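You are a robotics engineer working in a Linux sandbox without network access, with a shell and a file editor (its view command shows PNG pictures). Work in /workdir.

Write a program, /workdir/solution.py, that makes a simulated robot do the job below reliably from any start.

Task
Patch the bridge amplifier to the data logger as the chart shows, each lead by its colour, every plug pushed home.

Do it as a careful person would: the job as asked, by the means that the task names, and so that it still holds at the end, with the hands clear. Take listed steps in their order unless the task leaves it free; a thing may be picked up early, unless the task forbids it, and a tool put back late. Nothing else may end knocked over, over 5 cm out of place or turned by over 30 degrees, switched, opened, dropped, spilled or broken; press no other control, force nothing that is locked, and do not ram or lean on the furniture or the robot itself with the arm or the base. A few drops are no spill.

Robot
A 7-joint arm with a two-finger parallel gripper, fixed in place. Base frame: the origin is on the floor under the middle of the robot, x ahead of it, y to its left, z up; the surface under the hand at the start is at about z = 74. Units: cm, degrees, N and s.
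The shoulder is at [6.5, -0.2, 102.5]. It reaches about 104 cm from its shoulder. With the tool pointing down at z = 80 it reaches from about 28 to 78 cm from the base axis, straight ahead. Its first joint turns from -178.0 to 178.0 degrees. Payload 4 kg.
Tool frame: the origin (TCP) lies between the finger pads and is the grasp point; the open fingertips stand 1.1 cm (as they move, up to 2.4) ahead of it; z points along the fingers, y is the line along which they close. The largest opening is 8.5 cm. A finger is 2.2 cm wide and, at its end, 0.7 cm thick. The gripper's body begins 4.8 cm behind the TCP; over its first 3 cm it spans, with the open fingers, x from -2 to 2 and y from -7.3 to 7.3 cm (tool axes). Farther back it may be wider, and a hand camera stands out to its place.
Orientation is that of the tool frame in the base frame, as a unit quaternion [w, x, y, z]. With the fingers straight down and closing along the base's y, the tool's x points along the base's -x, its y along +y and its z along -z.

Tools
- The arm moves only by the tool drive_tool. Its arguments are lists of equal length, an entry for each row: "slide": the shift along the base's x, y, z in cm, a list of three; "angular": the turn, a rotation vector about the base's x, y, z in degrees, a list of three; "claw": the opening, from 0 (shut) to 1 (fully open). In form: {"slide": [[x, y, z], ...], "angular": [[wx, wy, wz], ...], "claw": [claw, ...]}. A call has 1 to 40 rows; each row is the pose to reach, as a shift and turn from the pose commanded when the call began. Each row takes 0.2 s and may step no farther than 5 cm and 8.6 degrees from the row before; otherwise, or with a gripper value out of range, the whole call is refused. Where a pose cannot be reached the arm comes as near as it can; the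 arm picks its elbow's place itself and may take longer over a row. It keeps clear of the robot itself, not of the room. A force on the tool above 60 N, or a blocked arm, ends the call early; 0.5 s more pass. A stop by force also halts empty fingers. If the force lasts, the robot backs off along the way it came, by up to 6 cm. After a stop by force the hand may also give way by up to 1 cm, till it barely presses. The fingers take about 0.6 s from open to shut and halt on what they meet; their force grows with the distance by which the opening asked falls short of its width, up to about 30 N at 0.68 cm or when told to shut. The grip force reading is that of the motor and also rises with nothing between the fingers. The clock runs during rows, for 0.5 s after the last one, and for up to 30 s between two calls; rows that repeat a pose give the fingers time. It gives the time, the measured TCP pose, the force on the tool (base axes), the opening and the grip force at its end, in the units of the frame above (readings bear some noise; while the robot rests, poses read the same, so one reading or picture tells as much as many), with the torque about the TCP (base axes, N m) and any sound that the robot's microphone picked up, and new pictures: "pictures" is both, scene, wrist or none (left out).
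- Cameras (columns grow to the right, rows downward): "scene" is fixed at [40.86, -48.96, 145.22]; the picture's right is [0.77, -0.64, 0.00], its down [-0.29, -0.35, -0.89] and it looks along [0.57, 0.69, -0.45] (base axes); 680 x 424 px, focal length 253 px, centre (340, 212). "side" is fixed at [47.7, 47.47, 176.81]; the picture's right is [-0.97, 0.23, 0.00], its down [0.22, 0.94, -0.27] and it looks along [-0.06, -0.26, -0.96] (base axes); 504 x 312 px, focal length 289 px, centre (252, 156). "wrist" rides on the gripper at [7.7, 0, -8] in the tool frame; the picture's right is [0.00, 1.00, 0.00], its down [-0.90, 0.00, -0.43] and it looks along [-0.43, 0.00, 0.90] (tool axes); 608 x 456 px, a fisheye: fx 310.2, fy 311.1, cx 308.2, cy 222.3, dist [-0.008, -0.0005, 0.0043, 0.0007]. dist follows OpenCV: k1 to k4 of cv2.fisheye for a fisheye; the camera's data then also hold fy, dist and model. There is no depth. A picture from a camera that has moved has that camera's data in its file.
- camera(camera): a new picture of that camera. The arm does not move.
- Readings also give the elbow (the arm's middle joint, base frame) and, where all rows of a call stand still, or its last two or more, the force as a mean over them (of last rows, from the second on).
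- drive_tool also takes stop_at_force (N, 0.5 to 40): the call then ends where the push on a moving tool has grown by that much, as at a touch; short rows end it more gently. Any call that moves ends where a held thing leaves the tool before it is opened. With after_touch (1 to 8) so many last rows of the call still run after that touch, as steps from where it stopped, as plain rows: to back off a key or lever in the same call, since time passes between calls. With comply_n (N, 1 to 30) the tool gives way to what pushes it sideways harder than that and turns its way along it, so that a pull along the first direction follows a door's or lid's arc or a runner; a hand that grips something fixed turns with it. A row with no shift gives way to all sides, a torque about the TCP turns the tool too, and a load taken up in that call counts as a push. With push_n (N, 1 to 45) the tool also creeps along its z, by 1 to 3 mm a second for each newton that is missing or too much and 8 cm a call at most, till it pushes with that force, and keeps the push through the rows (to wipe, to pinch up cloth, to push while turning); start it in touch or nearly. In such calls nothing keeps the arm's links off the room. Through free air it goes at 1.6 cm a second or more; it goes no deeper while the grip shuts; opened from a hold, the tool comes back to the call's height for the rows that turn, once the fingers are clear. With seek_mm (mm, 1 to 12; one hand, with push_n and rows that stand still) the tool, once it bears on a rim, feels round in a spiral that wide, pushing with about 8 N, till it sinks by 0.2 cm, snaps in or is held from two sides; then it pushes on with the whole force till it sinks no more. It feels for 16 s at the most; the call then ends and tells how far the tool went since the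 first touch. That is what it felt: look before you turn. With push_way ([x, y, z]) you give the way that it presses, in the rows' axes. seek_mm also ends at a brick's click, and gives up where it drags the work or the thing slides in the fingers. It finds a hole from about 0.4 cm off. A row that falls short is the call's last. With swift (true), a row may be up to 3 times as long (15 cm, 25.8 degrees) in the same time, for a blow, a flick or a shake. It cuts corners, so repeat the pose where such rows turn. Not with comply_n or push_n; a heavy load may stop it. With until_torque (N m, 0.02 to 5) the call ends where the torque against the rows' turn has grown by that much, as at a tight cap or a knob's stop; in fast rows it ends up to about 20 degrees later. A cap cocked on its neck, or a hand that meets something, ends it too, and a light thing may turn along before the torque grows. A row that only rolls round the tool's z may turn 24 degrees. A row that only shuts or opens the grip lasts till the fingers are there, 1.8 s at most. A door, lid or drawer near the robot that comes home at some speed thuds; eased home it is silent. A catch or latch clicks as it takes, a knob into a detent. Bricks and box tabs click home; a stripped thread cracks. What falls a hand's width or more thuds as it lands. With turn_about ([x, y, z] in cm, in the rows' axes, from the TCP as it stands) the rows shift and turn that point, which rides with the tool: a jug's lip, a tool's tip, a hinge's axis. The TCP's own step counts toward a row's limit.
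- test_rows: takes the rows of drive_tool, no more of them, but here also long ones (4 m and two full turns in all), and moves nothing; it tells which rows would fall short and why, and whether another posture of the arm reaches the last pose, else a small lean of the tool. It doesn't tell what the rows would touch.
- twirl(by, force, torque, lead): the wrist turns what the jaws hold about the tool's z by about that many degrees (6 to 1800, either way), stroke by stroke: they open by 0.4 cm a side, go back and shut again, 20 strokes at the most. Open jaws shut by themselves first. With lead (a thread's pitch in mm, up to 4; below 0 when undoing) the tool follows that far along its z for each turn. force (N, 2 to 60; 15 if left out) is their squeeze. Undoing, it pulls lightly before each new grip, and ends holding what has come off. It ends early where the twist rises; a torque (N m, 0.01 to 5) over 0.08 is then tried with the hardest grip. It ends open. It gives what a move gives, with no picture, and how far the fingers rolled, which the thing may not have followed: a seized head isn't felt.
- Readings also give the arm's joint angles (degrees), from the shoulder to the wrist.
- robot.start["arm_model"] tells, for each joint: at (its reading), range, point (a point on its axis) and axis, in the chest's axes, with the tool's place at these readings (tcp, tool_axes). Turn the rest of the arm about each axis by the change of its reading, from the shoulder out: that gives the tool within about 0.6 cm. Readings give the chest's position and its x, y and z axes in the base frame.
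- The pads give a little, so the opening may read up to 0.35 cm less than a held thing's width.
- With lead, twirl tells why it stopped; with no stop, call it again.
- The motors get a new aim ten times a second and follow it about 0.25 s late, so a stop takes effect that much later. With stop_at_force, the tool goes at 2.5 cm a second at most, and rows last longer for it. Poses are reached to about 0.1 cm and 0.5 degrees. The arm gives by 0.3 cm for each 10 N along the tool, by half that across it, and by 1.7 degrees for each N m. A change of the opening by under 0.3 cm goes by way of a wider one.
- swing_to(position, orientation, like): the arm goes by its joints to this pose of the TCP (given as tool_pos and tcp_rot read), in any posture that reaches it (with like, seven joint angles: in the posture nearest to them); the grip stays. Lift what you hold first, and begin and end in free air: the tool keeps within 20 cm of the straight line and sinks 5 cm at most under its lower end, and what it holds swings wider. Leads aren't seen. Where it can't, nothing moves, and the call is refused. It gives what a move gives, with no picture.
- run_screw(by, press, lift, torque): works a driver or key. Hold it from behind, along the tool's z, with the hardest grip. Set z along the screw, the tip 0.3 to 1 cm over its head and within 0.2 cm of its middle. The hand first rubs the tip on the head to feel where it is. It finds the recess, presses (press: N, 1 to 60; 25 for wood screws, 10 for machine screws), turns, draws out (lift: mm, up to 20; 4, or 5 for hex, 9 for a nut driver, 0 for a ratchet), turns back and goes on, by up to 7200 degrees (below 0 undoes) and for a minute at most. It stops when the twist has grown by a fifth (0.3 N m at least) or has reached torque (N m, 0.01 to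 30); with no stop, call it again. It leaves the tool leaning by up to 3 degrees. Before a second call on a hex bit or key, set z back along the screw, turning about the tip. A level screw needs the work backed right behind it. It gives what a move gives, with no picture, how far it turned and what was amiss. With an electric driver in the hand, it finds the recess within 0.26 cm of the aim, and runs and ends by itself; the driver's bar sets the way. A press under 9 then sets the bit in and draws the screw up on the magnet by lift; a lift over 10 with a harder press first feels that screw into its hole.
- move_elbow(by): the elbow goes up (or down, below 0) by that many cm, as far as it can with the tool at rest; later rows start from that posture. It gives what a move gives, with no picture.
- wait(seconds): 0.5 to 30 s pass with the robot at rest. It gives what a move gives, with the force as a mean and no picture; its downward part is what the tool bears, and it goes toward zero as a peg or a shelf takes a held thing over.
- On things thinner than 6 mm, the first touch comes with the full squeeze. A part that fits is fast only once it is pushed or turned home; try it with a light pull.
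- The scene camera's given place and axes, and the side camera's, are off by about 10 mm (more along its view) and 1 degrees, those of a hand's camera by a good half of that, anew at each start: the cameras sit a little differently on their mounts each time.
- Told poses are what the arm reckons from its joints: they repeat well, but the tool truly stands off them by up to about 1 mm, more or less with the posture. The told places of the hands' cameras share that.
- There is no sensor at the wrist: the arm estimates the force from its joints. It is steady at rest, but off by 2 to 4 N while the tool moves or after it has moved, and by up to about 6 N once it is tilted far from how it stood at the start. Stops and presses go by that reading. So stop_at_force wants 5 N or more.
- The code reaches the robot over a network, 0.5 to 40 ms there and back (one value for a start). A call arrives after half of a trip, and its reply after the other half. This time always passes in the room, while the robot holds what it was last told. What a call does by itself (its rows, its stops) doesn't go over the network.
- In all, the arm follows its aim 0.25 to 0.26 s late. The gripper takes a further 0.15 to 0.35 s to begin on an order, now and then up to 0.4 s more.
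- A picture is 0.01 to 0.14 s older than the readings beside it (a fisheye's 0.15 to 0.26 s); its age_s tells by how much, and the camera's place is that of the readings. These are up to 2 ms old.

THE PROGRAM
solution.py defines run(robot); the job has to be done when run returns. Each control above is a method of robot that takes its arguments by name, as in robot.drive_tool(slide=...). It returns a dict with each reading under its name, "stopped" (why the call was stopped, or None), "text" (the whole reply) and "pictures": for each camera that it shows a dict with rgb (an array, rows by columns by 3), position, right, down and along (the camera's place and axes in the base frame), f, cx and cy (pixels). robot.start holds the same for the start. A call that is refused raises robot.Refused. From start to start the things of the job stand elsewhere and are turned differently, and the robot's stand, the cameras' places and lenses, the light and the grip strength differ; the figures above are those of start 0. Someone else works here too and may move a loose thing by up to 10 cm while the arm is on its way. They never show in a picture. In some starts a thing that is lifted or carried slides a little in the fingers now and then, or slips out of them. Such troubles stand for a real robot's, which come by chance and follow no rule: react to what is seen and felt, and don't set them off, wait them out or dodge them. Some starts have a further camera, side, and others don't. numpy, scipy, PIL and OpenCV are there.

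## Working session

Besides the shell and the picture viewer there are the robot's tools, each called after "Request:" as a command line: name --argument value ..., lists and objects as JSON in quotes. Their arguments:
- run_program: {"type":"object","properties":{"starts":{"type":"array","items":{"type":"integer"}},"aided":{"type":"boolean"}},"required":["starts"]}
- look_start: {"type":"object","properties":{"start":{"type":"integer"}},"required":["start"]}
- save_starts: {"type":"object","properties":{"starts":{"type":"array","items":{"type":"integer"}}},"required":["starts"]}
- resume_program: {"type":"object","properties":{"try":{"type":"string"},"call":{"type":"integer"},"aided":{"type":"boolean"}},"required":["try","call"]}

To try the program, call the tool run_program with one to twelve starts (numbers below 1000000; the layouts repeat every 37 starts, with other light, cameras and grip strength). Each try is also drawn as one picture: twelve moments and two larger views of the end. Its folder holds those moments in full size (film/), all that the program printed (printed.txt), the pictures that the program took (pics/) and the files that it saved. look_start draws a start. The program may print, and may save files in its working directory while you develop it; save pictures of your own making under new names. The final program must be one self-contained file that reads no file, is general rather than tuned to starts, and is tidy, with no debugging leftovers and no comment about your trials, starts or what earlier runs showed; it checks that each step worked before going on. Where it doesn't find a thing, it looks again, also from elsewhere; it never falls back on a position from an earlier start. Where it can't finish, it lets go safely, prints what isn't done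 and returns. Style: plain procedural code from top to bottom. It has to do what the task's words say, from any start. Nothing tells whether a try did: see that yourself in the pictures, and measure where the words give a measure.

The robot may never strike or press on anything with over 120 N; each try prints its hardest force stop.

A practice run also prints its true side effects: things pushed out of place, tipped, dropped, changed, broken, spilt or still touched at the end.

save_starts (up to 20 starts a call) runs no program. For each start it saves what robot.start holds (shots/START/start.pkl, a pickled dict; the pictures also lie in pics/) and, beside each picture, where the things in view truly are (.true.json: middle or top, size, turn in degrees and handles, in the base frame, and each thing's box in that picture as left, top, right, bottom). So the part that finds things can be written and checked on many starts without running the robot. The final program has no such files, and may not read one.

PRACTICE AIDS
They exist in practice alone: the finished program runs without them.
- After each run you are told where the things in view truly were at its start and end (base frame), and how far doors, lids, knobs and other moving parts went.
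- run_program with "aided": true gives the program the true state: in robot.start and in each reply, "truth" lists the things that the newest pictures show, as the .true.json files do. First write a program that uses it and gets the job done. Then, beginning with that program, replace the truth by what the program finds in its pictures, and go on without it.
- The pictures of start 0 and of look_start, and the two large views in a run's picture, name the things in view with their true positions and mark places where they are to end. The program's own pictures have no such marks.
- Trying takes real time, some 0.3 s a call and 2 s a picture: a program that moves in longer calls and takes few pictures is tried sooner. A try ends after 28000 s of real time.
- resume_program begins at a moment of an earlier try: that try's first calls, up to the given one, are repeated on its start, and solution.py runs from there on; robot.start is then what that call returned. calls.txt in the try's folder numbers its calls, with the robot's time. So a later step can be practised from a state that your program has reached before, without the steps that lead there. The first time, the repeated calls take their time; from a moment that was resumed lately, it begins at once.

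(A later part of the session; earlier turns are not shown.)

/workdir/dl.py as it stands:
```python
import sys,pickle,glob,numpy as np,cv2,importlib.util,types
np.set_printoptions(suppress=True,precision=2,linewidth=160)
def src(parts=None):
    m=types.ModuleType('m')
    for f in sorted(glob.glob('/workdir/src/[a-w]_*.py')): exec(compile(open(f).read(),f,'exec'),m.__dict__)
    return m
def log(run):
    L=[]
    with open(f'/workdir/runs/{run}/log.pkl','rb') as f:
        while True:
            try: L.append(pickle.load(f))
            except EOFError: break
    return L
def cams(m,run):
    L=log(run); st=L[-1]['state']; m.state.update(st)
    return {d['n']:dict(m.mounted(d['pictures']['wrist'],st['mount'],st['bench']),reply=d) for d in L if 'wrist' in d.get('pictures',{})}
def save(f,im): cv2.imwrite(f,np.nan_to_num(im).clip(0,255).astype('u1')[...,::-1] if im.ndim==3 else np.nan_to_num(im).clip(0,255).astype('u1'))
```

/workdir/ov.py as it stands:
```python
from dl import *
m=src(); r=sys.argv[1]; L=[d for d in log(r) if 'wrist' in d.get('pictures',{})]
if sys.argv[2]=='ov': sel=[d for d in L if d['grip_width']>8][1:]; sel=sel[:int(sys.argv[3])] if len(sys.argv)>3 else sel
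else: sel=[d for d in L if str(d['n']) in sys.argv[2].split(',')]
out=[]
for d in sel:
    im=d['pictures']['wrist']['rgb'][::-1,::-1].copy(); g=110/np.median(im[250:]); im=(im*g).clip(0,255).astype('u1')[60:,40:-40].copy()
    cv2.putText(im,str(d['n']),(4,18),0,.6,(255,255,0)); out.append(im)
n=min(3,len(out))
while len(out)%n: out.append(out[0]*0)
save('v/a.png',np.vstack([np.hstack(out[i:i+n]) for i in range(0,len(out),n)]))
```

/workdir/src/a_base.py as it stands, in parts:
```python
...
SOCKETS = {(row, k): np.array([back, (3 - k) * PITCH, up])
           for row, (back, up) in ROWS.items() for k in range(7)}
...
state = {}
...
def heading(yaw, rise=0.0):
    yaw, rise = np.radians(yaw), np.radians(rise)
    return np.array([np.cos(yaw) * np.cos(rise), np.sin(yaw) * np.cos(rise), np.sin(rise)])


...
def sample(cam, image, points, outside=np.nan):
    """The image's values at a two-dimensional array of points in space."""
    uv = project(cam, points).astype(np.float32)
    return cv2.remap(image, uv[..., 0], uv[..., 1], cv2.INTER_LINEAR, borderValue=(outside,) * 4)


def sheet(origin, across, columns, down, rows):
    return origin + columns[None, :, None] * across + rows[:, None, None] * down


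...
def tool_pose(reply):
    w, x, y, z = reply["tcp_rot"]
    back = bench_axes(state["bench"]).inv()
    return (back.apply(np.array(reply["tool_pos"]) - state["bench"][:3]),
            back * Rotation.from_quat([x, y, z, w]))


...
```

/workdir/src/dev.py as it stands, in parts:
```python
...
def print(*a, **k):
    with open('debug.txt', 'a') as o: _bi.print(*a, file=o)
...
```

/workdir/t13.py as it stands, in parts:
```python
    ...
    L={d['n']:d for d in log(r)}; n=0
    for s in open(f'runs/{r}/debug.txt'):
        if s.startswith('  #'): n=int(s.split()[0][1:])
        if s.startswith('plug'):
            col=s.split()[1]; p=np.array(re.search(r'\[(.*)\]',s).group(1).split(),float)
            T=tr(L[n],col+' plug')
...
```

View /workdir/v/a.png

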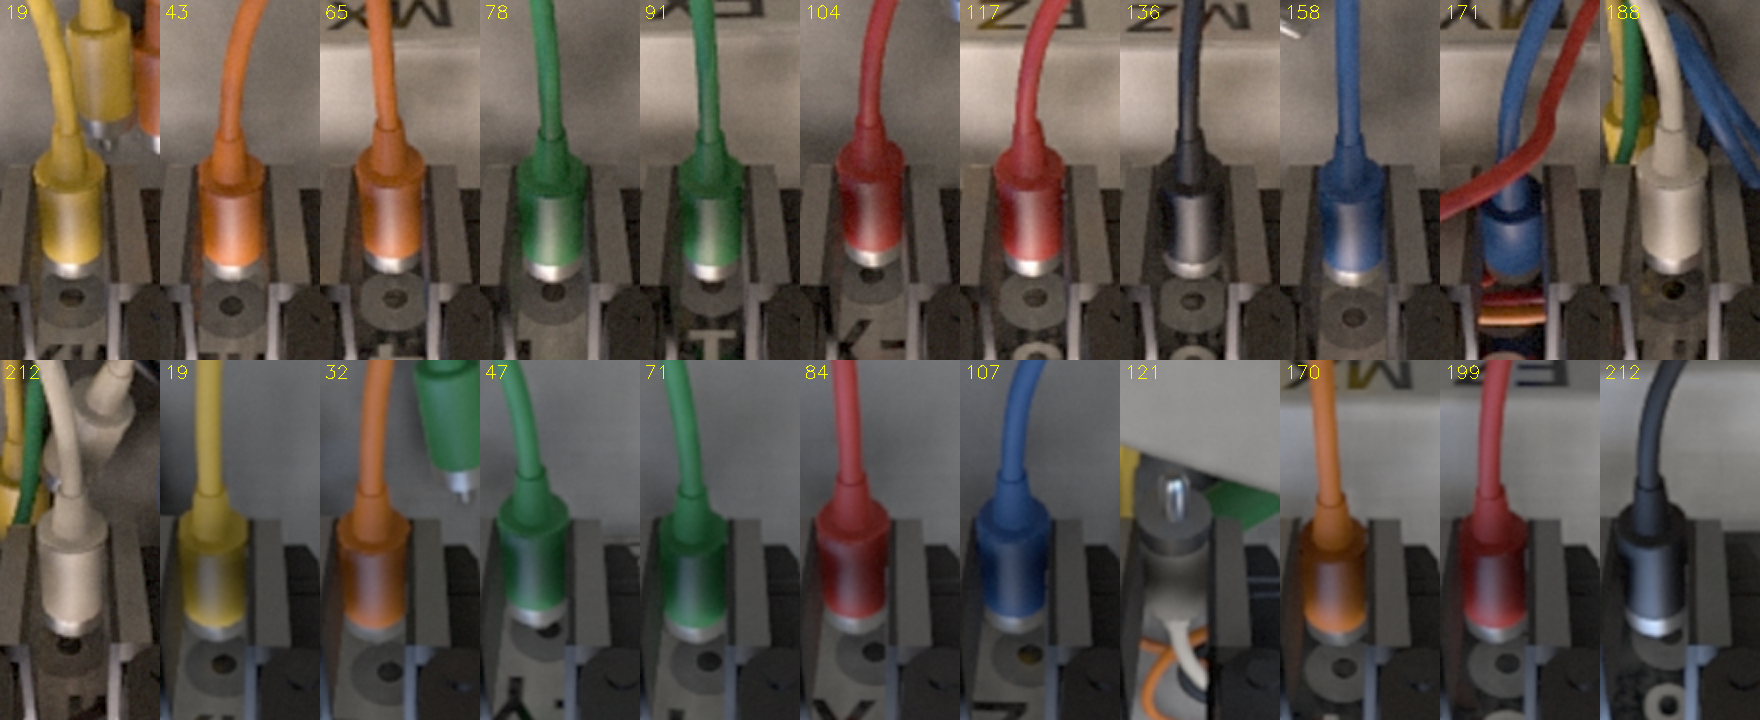

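```bash
cd /workdir; grep -E "^  #(199|20[0-6]) " runs/010_start0/debug.txt | cut -c1-100; python3 ov.py 010_start0 180,182,188,199,202,203,204,205,206
```

```text
  #199 drive 7.8s t 389.9 pos -8.21 -4.57 5.28 ang 0.1 13.9 -0.3 F 0.9 -1.6 -0.5 w 1.39 g 30 q 3 46 
  #200 drive P 7.8s t 392.1 pos -8.21 -4.58 5.29 ang 0.1 13.9 -0.3 F 0.8 -1.2 -0.3 w 2.28 g 0 q 3 46
  #201 drive 3.9s t 394.0 pos -10.12 -4.56 16.09 ang 0.2 14.0 -0.4 F 0.6 -0.1 -2.9 w 2.31 g 0 q -9 3
  #202 drive P 2.7s t 395.9 pos -4.00 -19.94 22.05 ang 0.1 -4.4 -0.4 F -0.3 -1.6 0.2 w 2.79 g 0 q -3
  #203 drive P 3.0s t 397.8 pos -3.95 0.02 22.09 ang 0.1 -4.3 -0.5 F -0.7 -3.0 -0.1 w 2.79 g 0 q 13 
  #204 drive P 3.2s t 399.8 pos -3.98 20.06 22.03 ang 0.1 -4.3 -0.5 F -0.0 -2.7 -1.6 w 2.79 g 0 q 38
  #205 drive P 8.3s t 405.0 pos -0.06 -17.34 14.02 ang -48.5 10.8 -0.1 F -0.1 -1.8 -1.2 w 2.79 g 0 q
  #206 drive P 6.4s t 407.3 pos -6.87 -23.28 9.48 ang -48.8 10.8 -0.2 F -1.4 -2.3 -1.3 w 2.79 g 0 q 
```

View /workdir/v/a.png

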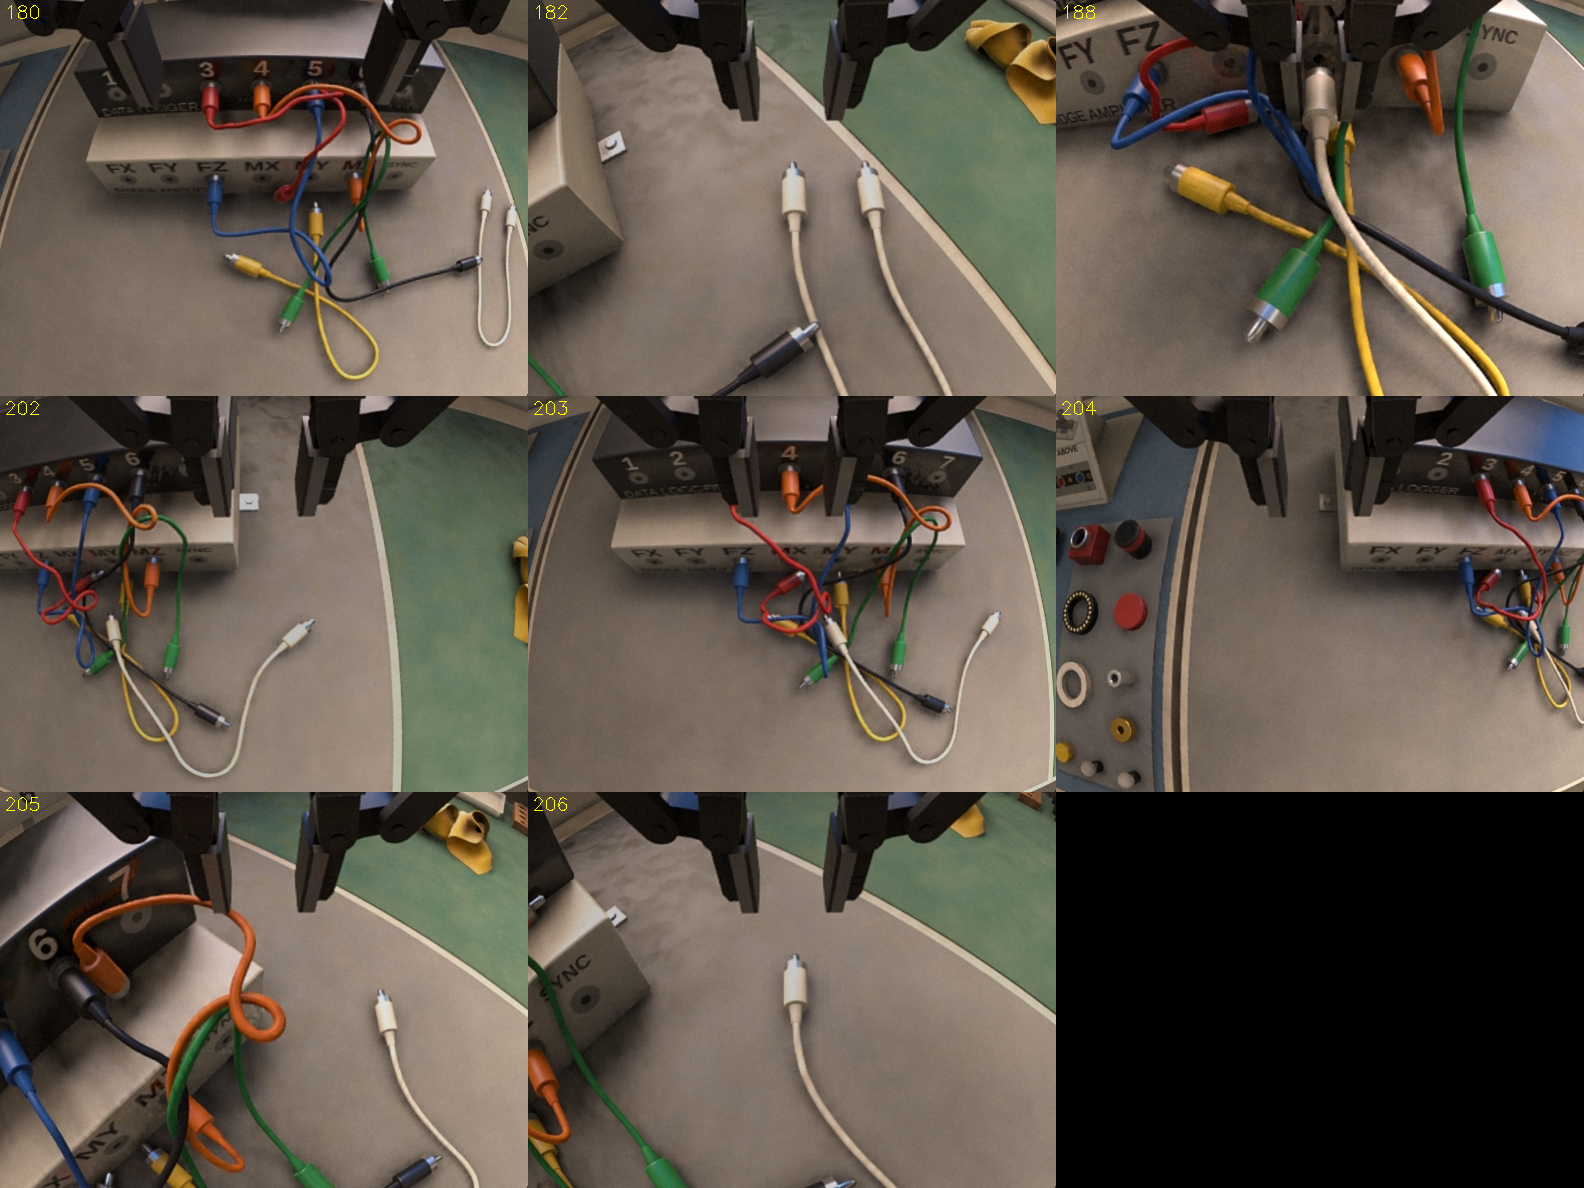

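```bash
cd /workdir; cat > t14.py <<'E'
from dl import *
m=src(); out=[]
for r,n in (('009_start29',11),('010_start12',19)):
    C=cams(m,r); c=C[n]; p,t=m.tool_pose(c['reply']); print(c['reply']['grip_width'])
    P=m.sheet(1.1*m.X,m.Y,np.arange(-8,8,.02),-m.Z,np.arange(-3,8,.02)); im=m.sample(c,c['rgb'],p+t.apply(P.reshape(-1,3)).reshape(P.shape),0)
    im=(255*(im/255.)**.5).astype('u1')
    for k in range(-8,9): im[:,(k+8)*50-1:(k+8)*50][::4]=(255,255,0)
    for k in range(-3,8): im[(k+3)*50,::4]=(255,0,0) if k==0 else (255,255,0)
    out.append(im)
save('v/a.png',np.hstack(out))
E
python3 t14.py; for r in runs/010*; do grep -oE " [0-9.]+s t " $r/debug.txt | tr -d 'st' | awk '{s+=$1} END {print s}'; stat -c '%w %y' $r/debug.txt $r/film.png; done
```

```text
2.96
1.39
935.4
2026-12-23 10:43:14.736825523 +0000 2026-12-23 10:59:20.120782169 +0000
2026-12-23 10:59:42.248781175 +0000 1970-01-01 00:00:00.000000000 +0000
797.9
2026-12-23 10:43:14.180825548 +0000 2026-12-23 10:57:04.856788243 +0000
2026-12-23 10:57:26.708787262 +0000 1970-01-01 00:00:00.000000000 +0000
```

View /workdir/v/a.png

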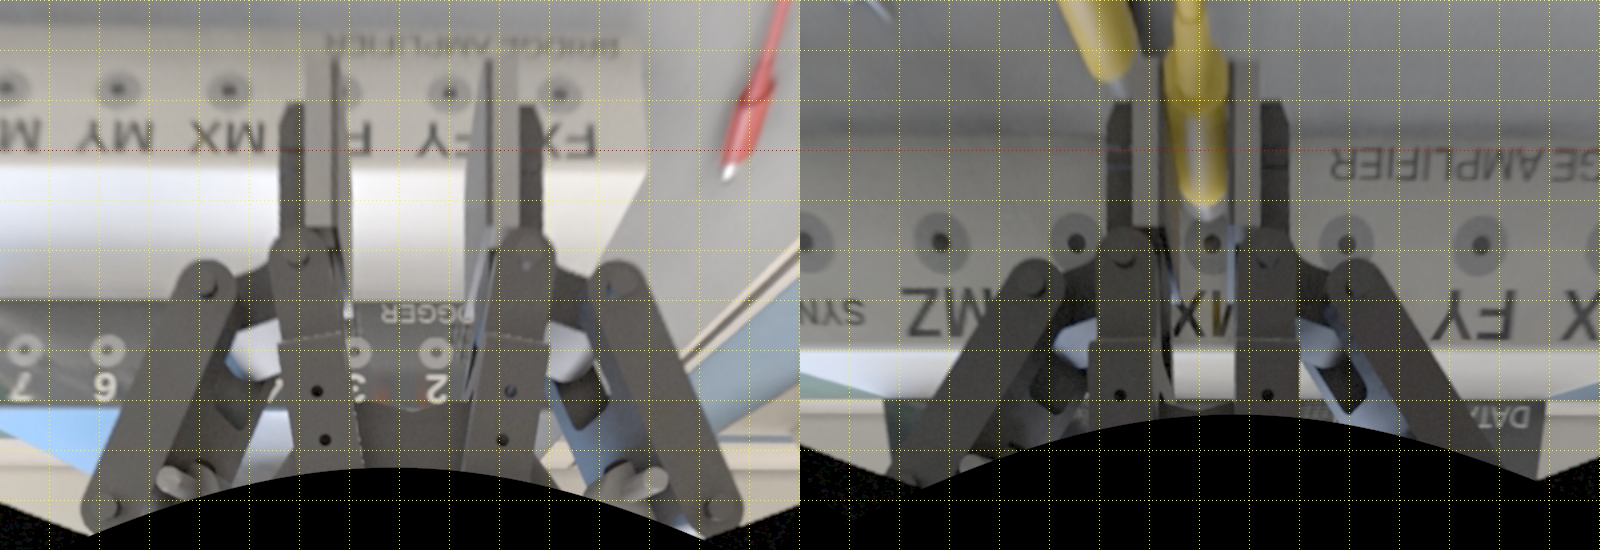

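```bash
cd /workdir; cat > t15.py <<'E'
from dl import *
import re
m=src(); R=[]
for r in ('010_start0','010_start12'):
    L={d['n']:d for d in log(r)}; n=0; m.state.update(L[max(L)]['state'])
    for s in open(f'runs/{r}/debug.txt'):
        if s.startswith('  #'): n=int(s.split()[0][1:])
        if s.startswith('plug'): col=s.split()[1]; p=np.array(re.search(r'\[(.*)\]',s).group(1).split(),float)
        if s.startswith('held'):
            P,T=m.tool_pose(L[n]); tip=T.inv().apply(np.r_[p[:2],.7]+2.65*m.heading(p[3])-P)*[1,0,1]; ax=T.inv().apply(m.heading(p[3])); g=P[2]
        if s.startswith('push'):
            sk=eval(s[5:s.index(')')+1]); P,T=m.tool_pose(L[n-1]); e=P+T.apply(tip)-m.SOCKETS[sk]; P2,T2=m.tool_pose(L[n]); e2=P2+T2.apply(tip)-m.SOCKETS[sk]
            R.append((e[2],'%s %s %-6s g%.2f dy %.2f dz %.2f pitch %.1f depth %.2f dz2 %.2f %s'%(r[9:],sk[0][0],col,g,e[1],e[2],np.degrees(np.arcsin(T.apply(ax)[2])),e2[0],e2[2],s.split()[-1])))
for _,s in sorted(R): 
    if abs(_)<1: print(s)
print([l for l in L[120]['text'].split('\n') if 'reach' in l or 'joint' in l]);print([l for l in L[123]['text'].split('\n') if 'reach' in l or 'joint' in l])
E
python3 t15.py
```

```text
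12 a white  g2.80 dy -2.40 dz -0.41 pitch -0.5 depth -5.90 dz2 -0.55 False
0 l blue   g2.73 dy 0.16 dz -0.38 pitch 3.4 depth -0.63 dz2 -0.37 False
12 a white  g2.80 dy -2.34 dz -0.36 pitch -0.4 depth -6.16 dz2 -0.41 False
12 a white  g2.80 dy -2.31 dz -0.33 pitch -0.3 depth -6.21 dz2 -0.36 False
12 l orange g2.59 dy -0.01 dz -0.27 pitch -2.9 depth 0.81 dz2 -0.13 True
12 a white  g2.80 dy -2.25 dz -0.27 pitch 0.1 depth -6.27 dz2 -0.33 False
0 a white  g2.63 dy 0.02 dz -0.26 pitch 3.9 depth 0.28 dz2 -0.36 False
12 a white  g2.80 dy -2.04 dz -0.23 pitch 0.3 depth -6.44 dz2 -0.25 False
12 a orange g2.49 dy -0.14 dz -0.21 pitch -2.7 depth 0.17 dz2 -0.29 False
0 l black  g2.67 dy 0.02 dz -0.21 pitch -5.5 depth 0.93 dz2 -0.13 True
0 a orange g2.68 dy 0.03 dz -0.18 pitch -1.5 depth 1.03 dz2 -0.11 True
0 a white  g2.63 dy 0.01 dz -0.15 pitch 3.4 depth 0.26 dz2 -0.21 False
0 l orange g2.74 dy 0.01 dz -0.15 pitch -1.3 depth 1.12 dz2 -0.07 True
0 a blue   g2.51 dy 0.01 dz -0.13 pitch -0.8 depth 1.15 dz2 -0.05 True
12 a green  g2.84 dy 0.01 dz -0.13 pitch 1.7 depth 0.27 dz2 -0.06 False
12 a yellow g2.57 dy -0.02 dz -0.12 pitch -1.4 depth 1.00 dz2 -0.01 True
12 l red    g2.59 dy -0.09 dz -0.10 pitch -0.3 depth 0.97 dz2 -0.06 True
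12 a red    g2.62 dy -0.03 dz -0.09 pitch -0.8 depth 1.10 dz2 -0.06 True
0 l blue   g2.73 dy -0.01 dz -0.09 pitch 3.6 depth -0.51 dz2 0.08 False
12 l white  g2.45 dy -0.07 dz -0.08 pitch 3.8 depth 1.21 dz2 0.01 True
12 a green  g2.58 dy -0.10 dz -0.07 pitch -0.5 depth 1.01 dz2 -0.03 True
12 a green  g2.84 dy -0.04 dz -0.02 pitch 0.8 depth 0.25 dz2 -0.02 False
0 l blue   g2.73 dy -0.05 dz 0.01 pitch 4.2 depth 0.35 dz2 -0.05 True
12 a red    g2.62 dy -0.20 dz 0.02 pitch -1.1 depth 0.18 dz2 -0.08 False
0 a yellow g2.60 dy 0.04 dz 0.07 pitch -2.1 depth 1.16 dz2 -0.05 True
0 l red    g2.62 dy 0.04 dz 0.10 pitch -1.9 depth 1.12 dz2 -0.01 True
12 a blue   g2.55 dy -0.17 dz 0.11 pitch -2.2 depth 1.31 dz2 -0.06 True
12 l black  g2.57 dy -0.05 dz 0.15 pitch 6.3 depth 1.02 dz2 0.03 True
0 a green  g2.60 dy 0.02 dz 0.15 pitch 3.6 depth 1.02 dz2 0.04 True
0 a white  g2.63 dy -0.04 dz 0.20 pitch 3.4 depth 0.80 dz2 0.06 False
12 a orange g2.49 dy 0.05 dz 0.24 pitch -2.3 depth 1.05 dz2 -0.05 True
0 a white  g2.63 dy 0.06 dz 0.27 pitch 4.6 depth 1.11 dz2 0.13 True
0 l green  g2.70 dy 0.08 dz 0.30 pitch 0.8 depth 0.91 dz2 0.02 True
12 a green  g2.84 dy -0.09 dz 0.38 pitch 1.4 depth 0.12 dz2 0.23 False
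12 a red    g2.62 dy -0.10 dz 0.38 pitch -0.7 depth 0.17 dz2 0.27 False
0 a red    g2.94 dy 0.10 dz 0.42 pitch -0.9 depth 1.02 dz2 0.07 True
12 l black  g2.57 dy -0.18 dz 0.46 pitch 6.5 depth 0.14 dz2 0.37 False
0 a white  g2.63 dy -0.02 dz 0.49 pitch 4.1 depth 0.84 dz2 0.12 False
12 a green  g2.84 dy -0.11 dz 0.68 pitch 1.2 depth 0.19 dz2 0.53 False
12 a green  g2.84 dy -0.13 dz 0.73 pitch 1.7 depth 0.83 dz2 0.45 False
0 a white  g2.63 dy 0.00 dz 0.74 pitch 3.8 depth 0.25 dz2 0.66 False
12 l black  g2.57 dy 0.00 dz 0.80 pitch 6.8 depth 0.12 dz2 0.79 False
['joint angles: [-1.1, 88.0, -107.3, 73.0, -86.9, -117.4, 175.2]', 'out of reach, approached as far as the arm can: row 3 (row 3: joint 6, 7 at its end (1 is at the shoulder); short by 0.9 cm and 9.0 degrees)', "joints allow a turn about the tool's z of: [350.0, 0.0]"]
['joint angles: [18.0, 87.8, -97.7, 70.3, -89.5, -108.3, 175.4]', 'out of reach, approached as far as the arm can: row 2 (row 2: joint 7 at its end (1 is at the shoulder); short by 0.4 cm and 0.0 degrees)', "joints allow a turn about the tool's z of: [350.0, 0.0]"]
```

```bash
cd /workdir && ls && ls runs | tail -40 && cat src/a_base.py
```

```text
ba0.pkl
ba0.py
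ba1.pkl
ba1.py
dl.py
find1.py
geo.py
ih.py
mont.py
ov.py
pics
runs
shots
solution.py
src
start0
t1.py
t10.py
t11.py
t12.py
t13.py
t14.py
t15.py
t2.py
t3.py
t4.py
t5.py
t6.py
t7.py
t8.py
t9.py
up.py
v
xl.py
003_start0
004_start0
005_start0
006_start0
007_start1
007_start12
007_start14
007_start15
007_start16
007_start18
007_start2
007_start27
007_start28
007_start29
007_start31
007_start36
008_start16
008_start18
008_start2
008_start28
008_start29
008_start31
009_start18
009_start25
009_start28
009_start29
009_start32
009_start34
009_start35
009_start5
010_start0
010_start12
"""Patch the bridge amplifier to the data logger as the chart shows.

Lengths are in cm and angles in degrees. "Bench" coordinates have their origin on the bench top
under the amplifier's middle socket: x into the panels, y to the left, z up.
"""
import cv2
import numpy as np
from scipy.optimize import least_squares, linear_sum_assignment
from scipy.spatial.transform import Rotation

# The two panels: socket pitch, and each row's set-back and height over the bench.
BENCH_Z = 74.0
PITCH = 4.59
ROWS = {"amplifier": (0.0, 3.4), "logger": (5.51, 10.21)}
SOCKETS = {(row, k): np.array([back, (3 - k) * PITCH, up])
           for row, (back, up) in ROWS.items() for k in range(7)}

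X, Y, Z = np.eye(3)

# What the program has learnt of this start, and what the arm was last told.
state = {}


# ---------------------------------------------------------------- geometry

def heading(yaw, rise=0.0):
    yaw, rise = np.radians(yaw), np.radians(rise)
    return np.array([np.cos(yaw) * np.cos(rise), np.sin(yaw) * np.cos(rise), np.sin(rise)])


def wrap(angle):
    return (angle + 180.0) % 360.0 - 180.0


def hand(yaw, lean=0.0, roll=0.0):
    """Fingers down and leaning towards `yaw`, the camera behind them."""
    return (Rotation.from_euler("ZYX", [yaw, -lean, roll], degrees=True)
            * Rotation.from_euler("y", 180, degrees=True))


def bench_axes(bench):
    return Rotation.from_euler("z", bench[3], degrees=True)


def mounted(picture, mount, bench):
    """The wrist picture's camera in bench coordinates, corrected for its mounting error."""
    u, _, v = np.linalg.svd(np.array([picture[k] for k in ("right", "down", "along")], float))
    axes = u @ v
    place = np.asarray(picture["position"]) + mount[:3] @ axes
    axes = Rotation.from_rotvec(mount[3:], degrees=True).as_matrix() @ axes
    turn = bench_axes(bench).as_matrix()
    return dict(picture, place=(place - bench[:3]) @ turn, axes=axes @ turn)


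def camera_of(reply):
    return mounted(reply["pictures"]["wrist"], state["mount"], state["bench"])


def project(cam, points):
    c = (points - cam["place"]) @ cam["axes"].T
    r = np.hypot(c[..., 0], c[..., 1]) + 1e-9
    t = np.arctan2(r, c[..., 2])
    scale = t * np.polyval([*cam["dist"][::-1], 1.0], t * t) / r
    return np.stack([cam["cx"] + cam["f"] * scale * c[..., 0],
                     cam["cy"] + cam["fy"] * scale * c[..., 1]], -1)


def sample(cam, image, points, outside=np.nan):
    """The image's values at a two-dimensional array of points in space."""
    uv = project(cam, points).astype(np.float32)
    return cv2.remap(image, uv[..., 0], uv[..., 1], cv2.INTER_LINEAR, borderValue=(outside,) * 4)


def sheet(origin, across, columns, down, rows):
    return origin + columns[None, :, None] * across + rows[:, None, None] * down


def grey(cam):
    return cam["rgb"].astype(np.float32).mean(2)


# ---------------------------------------------------------------- motion

def tool_pose(reply):
    w, x, y, z = reply["tcp_rot"]
    back = bench_axes(state["bench"]).inv()
    return (back.apply(np.array(reply["tool_pos"]) - state["bench"][:3]),
            back * Rotation.from_quat([x, y, z, w]))


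def set_bench(bench):
    """Change the bench frame, carrying the commanded pose over into it."""
    old, new = state["bench"], np.array(bench, float)
    turn = bench_axes(new).inv() * bench_axes(old)
    state["place"] = turn.apply(state["place"]) + bench_axes(new).inv().apply(old[:3] - new[:3])
    state["turn"] = turn * state["turn"]
    state["bench"] = new


def leg(place=None, turn=None, claw=None, step=4.0, stay=0):
    """A straight piece of a move: where to, cm a row, and rows of rest at its end."""
    return place, turn, claw, step, stay


def drive(robot, *legs, **options):
    """Run the legs in as few calls as they fit in; a stop ends the move."""
    place, turn, claw = state["place"], state["turn"], state["claw"]
    rows = []
    for to, to_turn, to_claw, step, stay in legs:
        shift = np.zeros(3) if to is None else np.asarray(to, float) - place
        spin = np.zeros(3) if to_turn is None else (to_turn * turn.inv()).as_rotvec(degrees=True)
        claw = claw if to_claw is None else to_claw
        count = int(np.ceil(max(np.linalg.norm(shift) / step, np.linalg.norm(spin) / 8.0, 1.0)))
        for share in [*np.arange(1, count + 1) / count, *[1.0] * stay]:
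            rows.append((place + share * shift,
                         Rotation.from_rotvec(share * spin, degrees=True) * turn, claw))
        place, turn, _ = rows[-1]
    out = bench_axes(state["bench"])
    pictures = options.pop("pictures", "none")
    while True:
        count = 0
        while count < min(40, len(rows)) and (rows[count][1] * state["turn"].inv()).magnitude() < 2.8:
            count += 1
        part, rows = rows[:count], rows[count:]
        reply = robot.drive_tool(
            slide=[out.apply(p - state["place"]).tolist() for p, _, _ in part],
            angular=[out.apply((t * state["turn"].inv()).as_rotvec(degrees=True)).tolist()
                     for _, t, _ in part],
            claw=[float(c) for _, _, c in part], pictures="none" if rows else pictures, **options)
        state["place"], state["turn"], state["claw"] = part[-1]
        state["reply"] = reply
        if "out of reach" in reply["text"]:
            reply["stopped"] = reply["stopped"] or "out of reach"
        if reply["stopped"]:
            state["place"], state["turn"] = tool_pose(reply)
        if reply["stopped"] or not rows:
            return reply


def look(robot, *legs):
    """Move, let the arm settle, and take a wrist picture."""
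    reply = drive(robot, *legs, leg(stay=1), pictures="wrist")
    if "wrist" not in reply["pictures"]:
        reply = drive(robot, leg(), pictures="wrist")
    return camera_of(reply)


def swing(robot, joints, halvings=3):
    """Go to these joint angles, in shorter swings where a long one is refused."""
    model = robot.start["arm_model"]
    place, turn = np.array(model["tcp"]), Rotation.from_matrix(np.transpose(model["tool_axes"]))
    for j in reversed(range(7)):
        about = Rotation.from_rotvec(np.multiply(model["axis"][j], joints[j] - model["at"][j]), degrees=True)
        place, turn = model["point"][j] + about.apply(place - model["point"][j]), about * turn
    chest = Rotation.from_matrix(np.transpose(robot.start["chest axes"]))
    try:
        state["reply"] = robot.swing_to(
            position=(robot.start["chest position"] + chest.apply(place)).tolist(),
            orientation=np.roll((chest * turn).as_quat(), 1).tolist(), like=[float(q) for q in joints])
        state["place"], state["turn"] = tool_pose(state["reply"])
    except robot.Refused:
        if halvings:
            swing(robot, (np.array(state["reply"]["joint angles"]) + joints) / 2, halvings - 1)
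            swing(robot, joints, halvings - 1)


def face(robot, bearing):
    """Look out along that bearing with the wrist turned over, which puts its last joint in mid-range."""
    joints = state["reply"]["joint angles"]
    if joints[5] > 0:
        swing(robot, np.array([bearing - 40, 4, -50, 125, -70, -8, (joints[6] - 45) / 2]))
    swing(robot, np.array([bearing - 83, 32, -118, 110, -137, -68, -45]))
```

```bash
cd /workdir && cat src/b_panel.py src/c_plug.py
```

```text
# ---------------------------------------------------------------- the panels

def search_panels(picture):
    """Rough bench frame from the regular pattern of sockets and labels, and its score (up to 1)."""
    cam = mounted(picture, np.zeros(6), np.array([0, 0, BENCH_Z, 0]))
    light = np.log(cv2.GaussianBlur(grey(cam), (0, 0), 1.3) + 8)
    cell, margin = 0.5, 44
    xs, ys = np.arange(-40, 115, cell), np.arange(-115, 115, cell)
    bands = [(back, sign, sample(cam, light, sheet((up + above) * Z, Y, ys, X, xs)))
             for (back, up), sign in zip(ROWS.values(), (-1, 1)) for above in (0.0, 2.2)]
    best = (0.0, None)
    for yaw in range(-120, 121, 3):
        ahead, left = heading(yaw)[:2] / cell, heading(yaw + 90)[:2] / cell
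        total = 0
        for back, sign, band in bands:
            beside = [cv2.warpAffine(band, np.float32([[1, 0, d[1]], [0, 1, d[0]]]), band.shape[::-1],
                                     borderValue=np.nan) for d in (left * PITCH / 2, -left * PITCH / 2)]
            mark = np.minimum(sign * (band - beside[0]), sign * (band - beside[1]))
            mark = np.nan_to_num(np.clip(mark / 0.15, -0.7, 1))
            for k in range(-3, 4):
                i, j = np.round(back * ahead + k * PITCH * left).astype(int)
                total = total + mark[margin + i:len(xs) - margin + i, margin + j:len(ys) - margin + j] / 28
        i, j = np.unravel_index(total.argmax(), total.shape)
        if total[i, j] > best[0]:
            best = (total[i, j], np.array([xs[i + margin], ys[j + margin], BENCH_Z, yaw]))
    return best


def measure_socket(cam, socket, reach):
    """The pixel of an empty socket's middle, if it shows within `reach` of where it should."""
    cell, half = 0.05, 22
    radius = np.hypot(*np.mgrid[-half:half + 1, -half:half + 1]) * cell
    ring, panel = (0.3, 0.5) if socket[0] == "amplifier" else (0.4, 0.1)
    pattern = np.where(radius < 0.3, 0.05, np.where(radius < 0.95, ring, panel))
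    pattern = cv2.GaussianBlur(pattern.astype(np.float32), (0, 0), 1.2)
    span = np.arange(-half - int(reach / cell), half + int(reach / cell) + 1) * cell
    patch = sample(cam, grey(cam), sheet(SOCKETS[socket], Y, span, Z, span), 0.0)
    fit = cv2.matchTemplate(patch, pattern, cv2.TM_CCOEFF_NORMED)
    i, j = np.unravel_index(fit.argmax(), fit.shape)
    if fit[i, j] < 0.75 or min(i, j) == 0 or max(i, j) == len(fit) - 1:
        return None
    dy, dz = [0.5 * (a - c) / (a - 2 * b + c) for a, b, c in (fit[i, j - 1:j + 2], fit[i - 1:i + 2, j])]
    return project(cam, SOCKETS[socket] + (span[j + half] + dy * cell) * Y + (span[i + half] + dz * cell) * Z)


def fit_panels(pictures, reach):
    """Fit the bench frame and the camera's mounting to the sockets seen; their number and error."""
    seen = []
    for picture in pictures:
        cam = mounted(picture, state["mount"], state["bench"])
        found = [(SOCKETS[s], measure_socket(cam, s, reach)) for s in SOCKETS]
        found = [pair for pair in found if pair[1] is not None]
        if found:
            seen.append((picture, *map(np.array, zip(*found))))
    count = sum(len(points) for _, points, _ in seen)
    if count < 6:
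        return count, np.inf

    def misfit(v):
        errors = [(project(mounted(picture, v[:6], v[6:]), points) - pixels).ravel()
                  for picture, points, pixels in seen]
        return np.concatenate([*errors, 0.5 * v[:6], [v[8] - BENCH_Z]])

    fit = least_squares(misfit, np.r_[state["mount"], state["bench"]], loss="soft_l1", f_scale=0.5)
    state["mount"] = fit.x[:6]
    set_bench(fit.x[6:])
    return count, np.median(np.abs(fit.fun))


def find_panels(robot):
    """Find the instruments and calibrate the wrist camera on them; the picture that shows the chart."""
    score, guess = search_panels(robot.start["pictures"]["wrist"])
    bearings = [np.degrees(np.arctan2(guess[1], guess[0] - 6))] if score > 0.6 else []
    for bearing in bearings + [25, -30, 75, -75]:
        set_bench(np.zeros(4))
        state["mount"] = np.zeros(6)
        face(robot, bearing)
        score, guess = search_panels(look(robot, leg(claw=0.35)))
        if score < 0.6:
            continue
        set_bench(guess)
        pictures = [look(robot, leg([-7, 0, 27], hand(0, 42)))]
        score, guess = search_panels(pictures[0])
        if score < 0.6:
            continue
        set_bench(guess)
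        if fit_panels(pictures, 1.8)[0] < 8 or fit_panels(pictures, 0.8)[0] < 13:
            continue
        for place, turn in (([-4, 6, 18], hand(-40, 15)), ([-4, 0, 20], hand(0, 20, 20)),
                            ([-4, -6, 18], hand(40, 15)), ([-4, 0, 14], hand(0, 5))):
            pictures.append(look(robot, leg(place, turn)))
            fit_panels(pictures, 1.2)
        count, error = fit_panels(pictures, 0.4)
        print(f"panels: {count} sightings of sockets, error {error:.2f} px")
        if count >= 40 and error < 0.5:
            return mounted(pictures[0], state["mount"], state["bench"])
    return None


# ---------------------------------------------------------------- seeing plugs

# Hue and its tolerance for each coloured lead.
HUES = {"red": (-4, 20), "orange": (22, 10), "yellow": (46, 13), "green": (140, 55), "blue": (215, 40)}
COLOURS = [*HUES, "white", "black"]

# A plug's pose is [x, y, z, yaw, rise] of its barrel's middle. From there to its side, its end and its pin's tip:
RADIUS, HALF, TIP = 0.7, 1.15, 2.65


def ramp(values, low, high):
    return np.clip((values - low) / (high - low), 0, 1)


def lightness(cam):
    """The logarithm of each pixel's brightness over that of the bench around it."""
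    if "light" not in cam:
        level = cv2.GaussianBlur(grey(cam), (0, 0), 0.8)
        small = cv2.resize(level.astype(np.uint8), None, fx=0.25, fy=0.25)
        usual = np.median(small[:len(small) // 2])
        small[small < 0.55 * usual] = usual
        cam["light"] = np.log((level + 8) / (cv2.resize(cv2.medianBlur(small, 27), level.shape[::-1]) + np.float32(8)))
    return cam["light"]


def likeness(cam, colour):
    """How much each pixel looks like that lead, from 0 to 1."""
    if colour in cam:
        return cam[colour]
    scale = cam["f"] / cam["place"][2]
    rgb, light = cv2.GaussianBlur(cam["rgb"].astype(np.float32), (0, 0), 0.8) / state["white"], lightness(cam)
    if colour == "black":
        glint = cv2.getStructuringElement(cv2.MORPH_ELLIPSE, (int(0.45 * scale) * 2 + 1,) * 2)
        rgb, light = (cv2.morphologyEx(image, cv2.MORPH_OPEN, glint) for image in (rgb, light))
    a, b = rgb @ np.float32([1, -0.5, -0.5]), rgb @ np.float32([0, 0.866, -0.866])
    saturation = np.hypot(a, b) / (rgb.mean(2) + 12)
    if colour == "white":
        ridge = light - cv2.GaussianBlur(light.clip(-0.4), (0, 0), 0.7 * scale)
        like = np.minimum(ramp(ridge, -0.02, 0.07), ramp(light, -0.02, 0.2)) * ramp(saturation, 0.4, 0.25)
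    elif colour == "black":
        like = ramp(light, -0.35, -0.8) * ramp(saturation, 0.5, 0.3)
    else:
        middle, width = HUES[colour]
        off = np.abs(wrap(np.degrees(np.arctan2(b, a)) - middle))
        like = ramp(saturation, 0.15, 0.5) * ramp(off, width + 4, width - 2)
    cam[colour] = like.astype(np.float32)
    return cam[colour]


def silhouette(colour, along, across, slant):
    """How far a plug's colour covers these spots beside its axis, and how much each spot counts."""
    across = np.abs(across)
    bulge = np.sqrt(np.clip(RADIUS ** 2 - across ** 2, 0, None))
    barrel = np.minimum(RADIUS - across, np.minimum(HALF + slant * bulge - along, HALF + abs(slant) * bulge + along))
    tail = np.minimum(np.interp(along, [-2.2, -2.1, -HALF], [0.21, 0.28, 0.42]) - across, -along)
    depth = np.maximum(barrel, tail)
    weight = np.interp(depth, [-0.5, -0.3, 0.3, 0.5], [0, 1, 1, 0.5]) * (along > -4)
    if colour == "white":
        nose = along > HALF + slant * bulge - 0.1
        depth = np.where(nose, np.minimum(0.22 - across, TIP - along), depth)
        weight = np.where(nose, (along > HALF + 0.6 + abs(slant) * bulge) * ramp(depth, -0.5, -0.3), weight)
    return ramp(depth, -0.12, 0.12), weight


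def misfit(cams, colour, pose):
    """Seen minus expected colour round a plug at this pose, scaled so that seeing nothing gives 1."""
    along, across = np.arange(-3.95, 3.2, 0.1), np.arange(-1.15, 1.2, 0.1)
    axis, errors = heading(*pose[3:]), []
    for cam in cams:
        view = pose[:3] - cam["place"]
        side = np.cross(axis, view)
        cover, weight = silhouette(colour, along[:, None], across, axis @ view / np.linalg.norm(side))
        seen = sample(cam, likeness(cam, colour), sheet(pose[:3], side / np.linalg.norm(side), across, axis, along), 0.0)
        errors.append(weight * (seen - cover) / np.linalg.norm(weight * cover))
    return np.ravel(errors) / np.sqrt(len(cams))


def fit_plug(cams, colour, pose, free):
    """Adjust the `free` parts of a pose to the pictures; the pose and its score (up to 1)."""
    pose = np.array(pose, float)
    steps = np.diag([0.06, 0.06, 0.06, 2.0, 2.0])[free]
    for _ in range(12):
        slopes = np.array([misfit(cams, colour, pose + d) - misfit(cams, colour, pose - d) for d in steps]) / 2
        change = np.linalg.solve(slopes @ slopes.T + 1e-4 * np.eye(len(free)), -slopes @ misfit(cams, colour, pose))
        pose += change.clip(-4, 4) @ steps
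        if np.abs(change).max() < 0.05:
            break
    nose = sheet(pose[:3] + 0.2 * Z, heading(pose[3] + 90), np.arange(-0.4, 0.5, 0.1), heading(*pose[3:]), np.arange(1.4, 2.5, 0.1))
    glint = max(np.percentile(sample(cam, lightness(cam), nose, -1.0), 90) for cam in cams)
    return pose, 1 - np.sum(misfit(cams, colour, pose) ** 2) - (0.2 * ramp(glint, 0.25, 0.0) if colour == "black" else 0)


def hidden(cam, points):
    """Which of these places on the bench are out of the picture, or behind the fingers or the instruments."""
    uv = project(cam, points)
    tall, wide = cam["rgb"].shape[:2]
    out = (np.hypot(uv[..., 0] - cam["cx"], uv[..., 1] - cam["cy"]) > 0.85 * cam["f"]) | (uv[..., 1] < 6)
    fingers = uv[..., 1] - cam["cy"] > 0.13 * cam["f"] + 0.3 * np.clip(np.abs(uv[..., 0] - cam["cx"]) - 80, 0, None)
    return out | fingers | ((points[..., 0] > -0.8) & (np.abs(points[..., 1]) < 17.8))


def spot_plugs(cam, colour):
    """The plugs of that colour lying in a picture, best first, as (score, pose)."""
    cell = 0.15
    points = sheet(RADIUS * Z, X, np.arange(-36, 16, cell), Y, np.arange(-46, 46, cell))
    like = sample(cam, likeness(cam, colour), points, 0.0)
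    y, x = np.mgrid[-28:29, -28:29] * cell
    fits = []
    for yaw in range(0, 360, 12):
        c, s, _ = heading(yaw)
        cover, weight = silhouette(colour, c * x + s * y, c * y - s * x, 0.0)
        fits.append(cv2.filter2D(like, -1, weight ** 2 * (2 * cover - 1) / np.sum((weight * cover) ** 2)))
    best, yaws = np.max(fits, 0) * ~hidden(cam, points), 12 * np.argmax(fits, 0)
    found = []
    for _ in range(6):
        i, j = np.unravel_index(best.argmax(), best.shape)
        if best[i, j] < 0.45:
            break
        cv2.circle(best, (int(j), int(i)), 8, 0, -1)
        pose, score = fit_plug([cam], colour, np.r_[points[i, j], yaws[i, j], 0], [0, 1, 3])
        pose[3] = wrap(pose[3])
        if score > 0.6 and all(np.linalg.norm(pose[:2] - other[:2]) > 1.2 for _, other in found):
            found.append((score, pose))
    return sorted(found, key=lambda pair: -pair[0])
```

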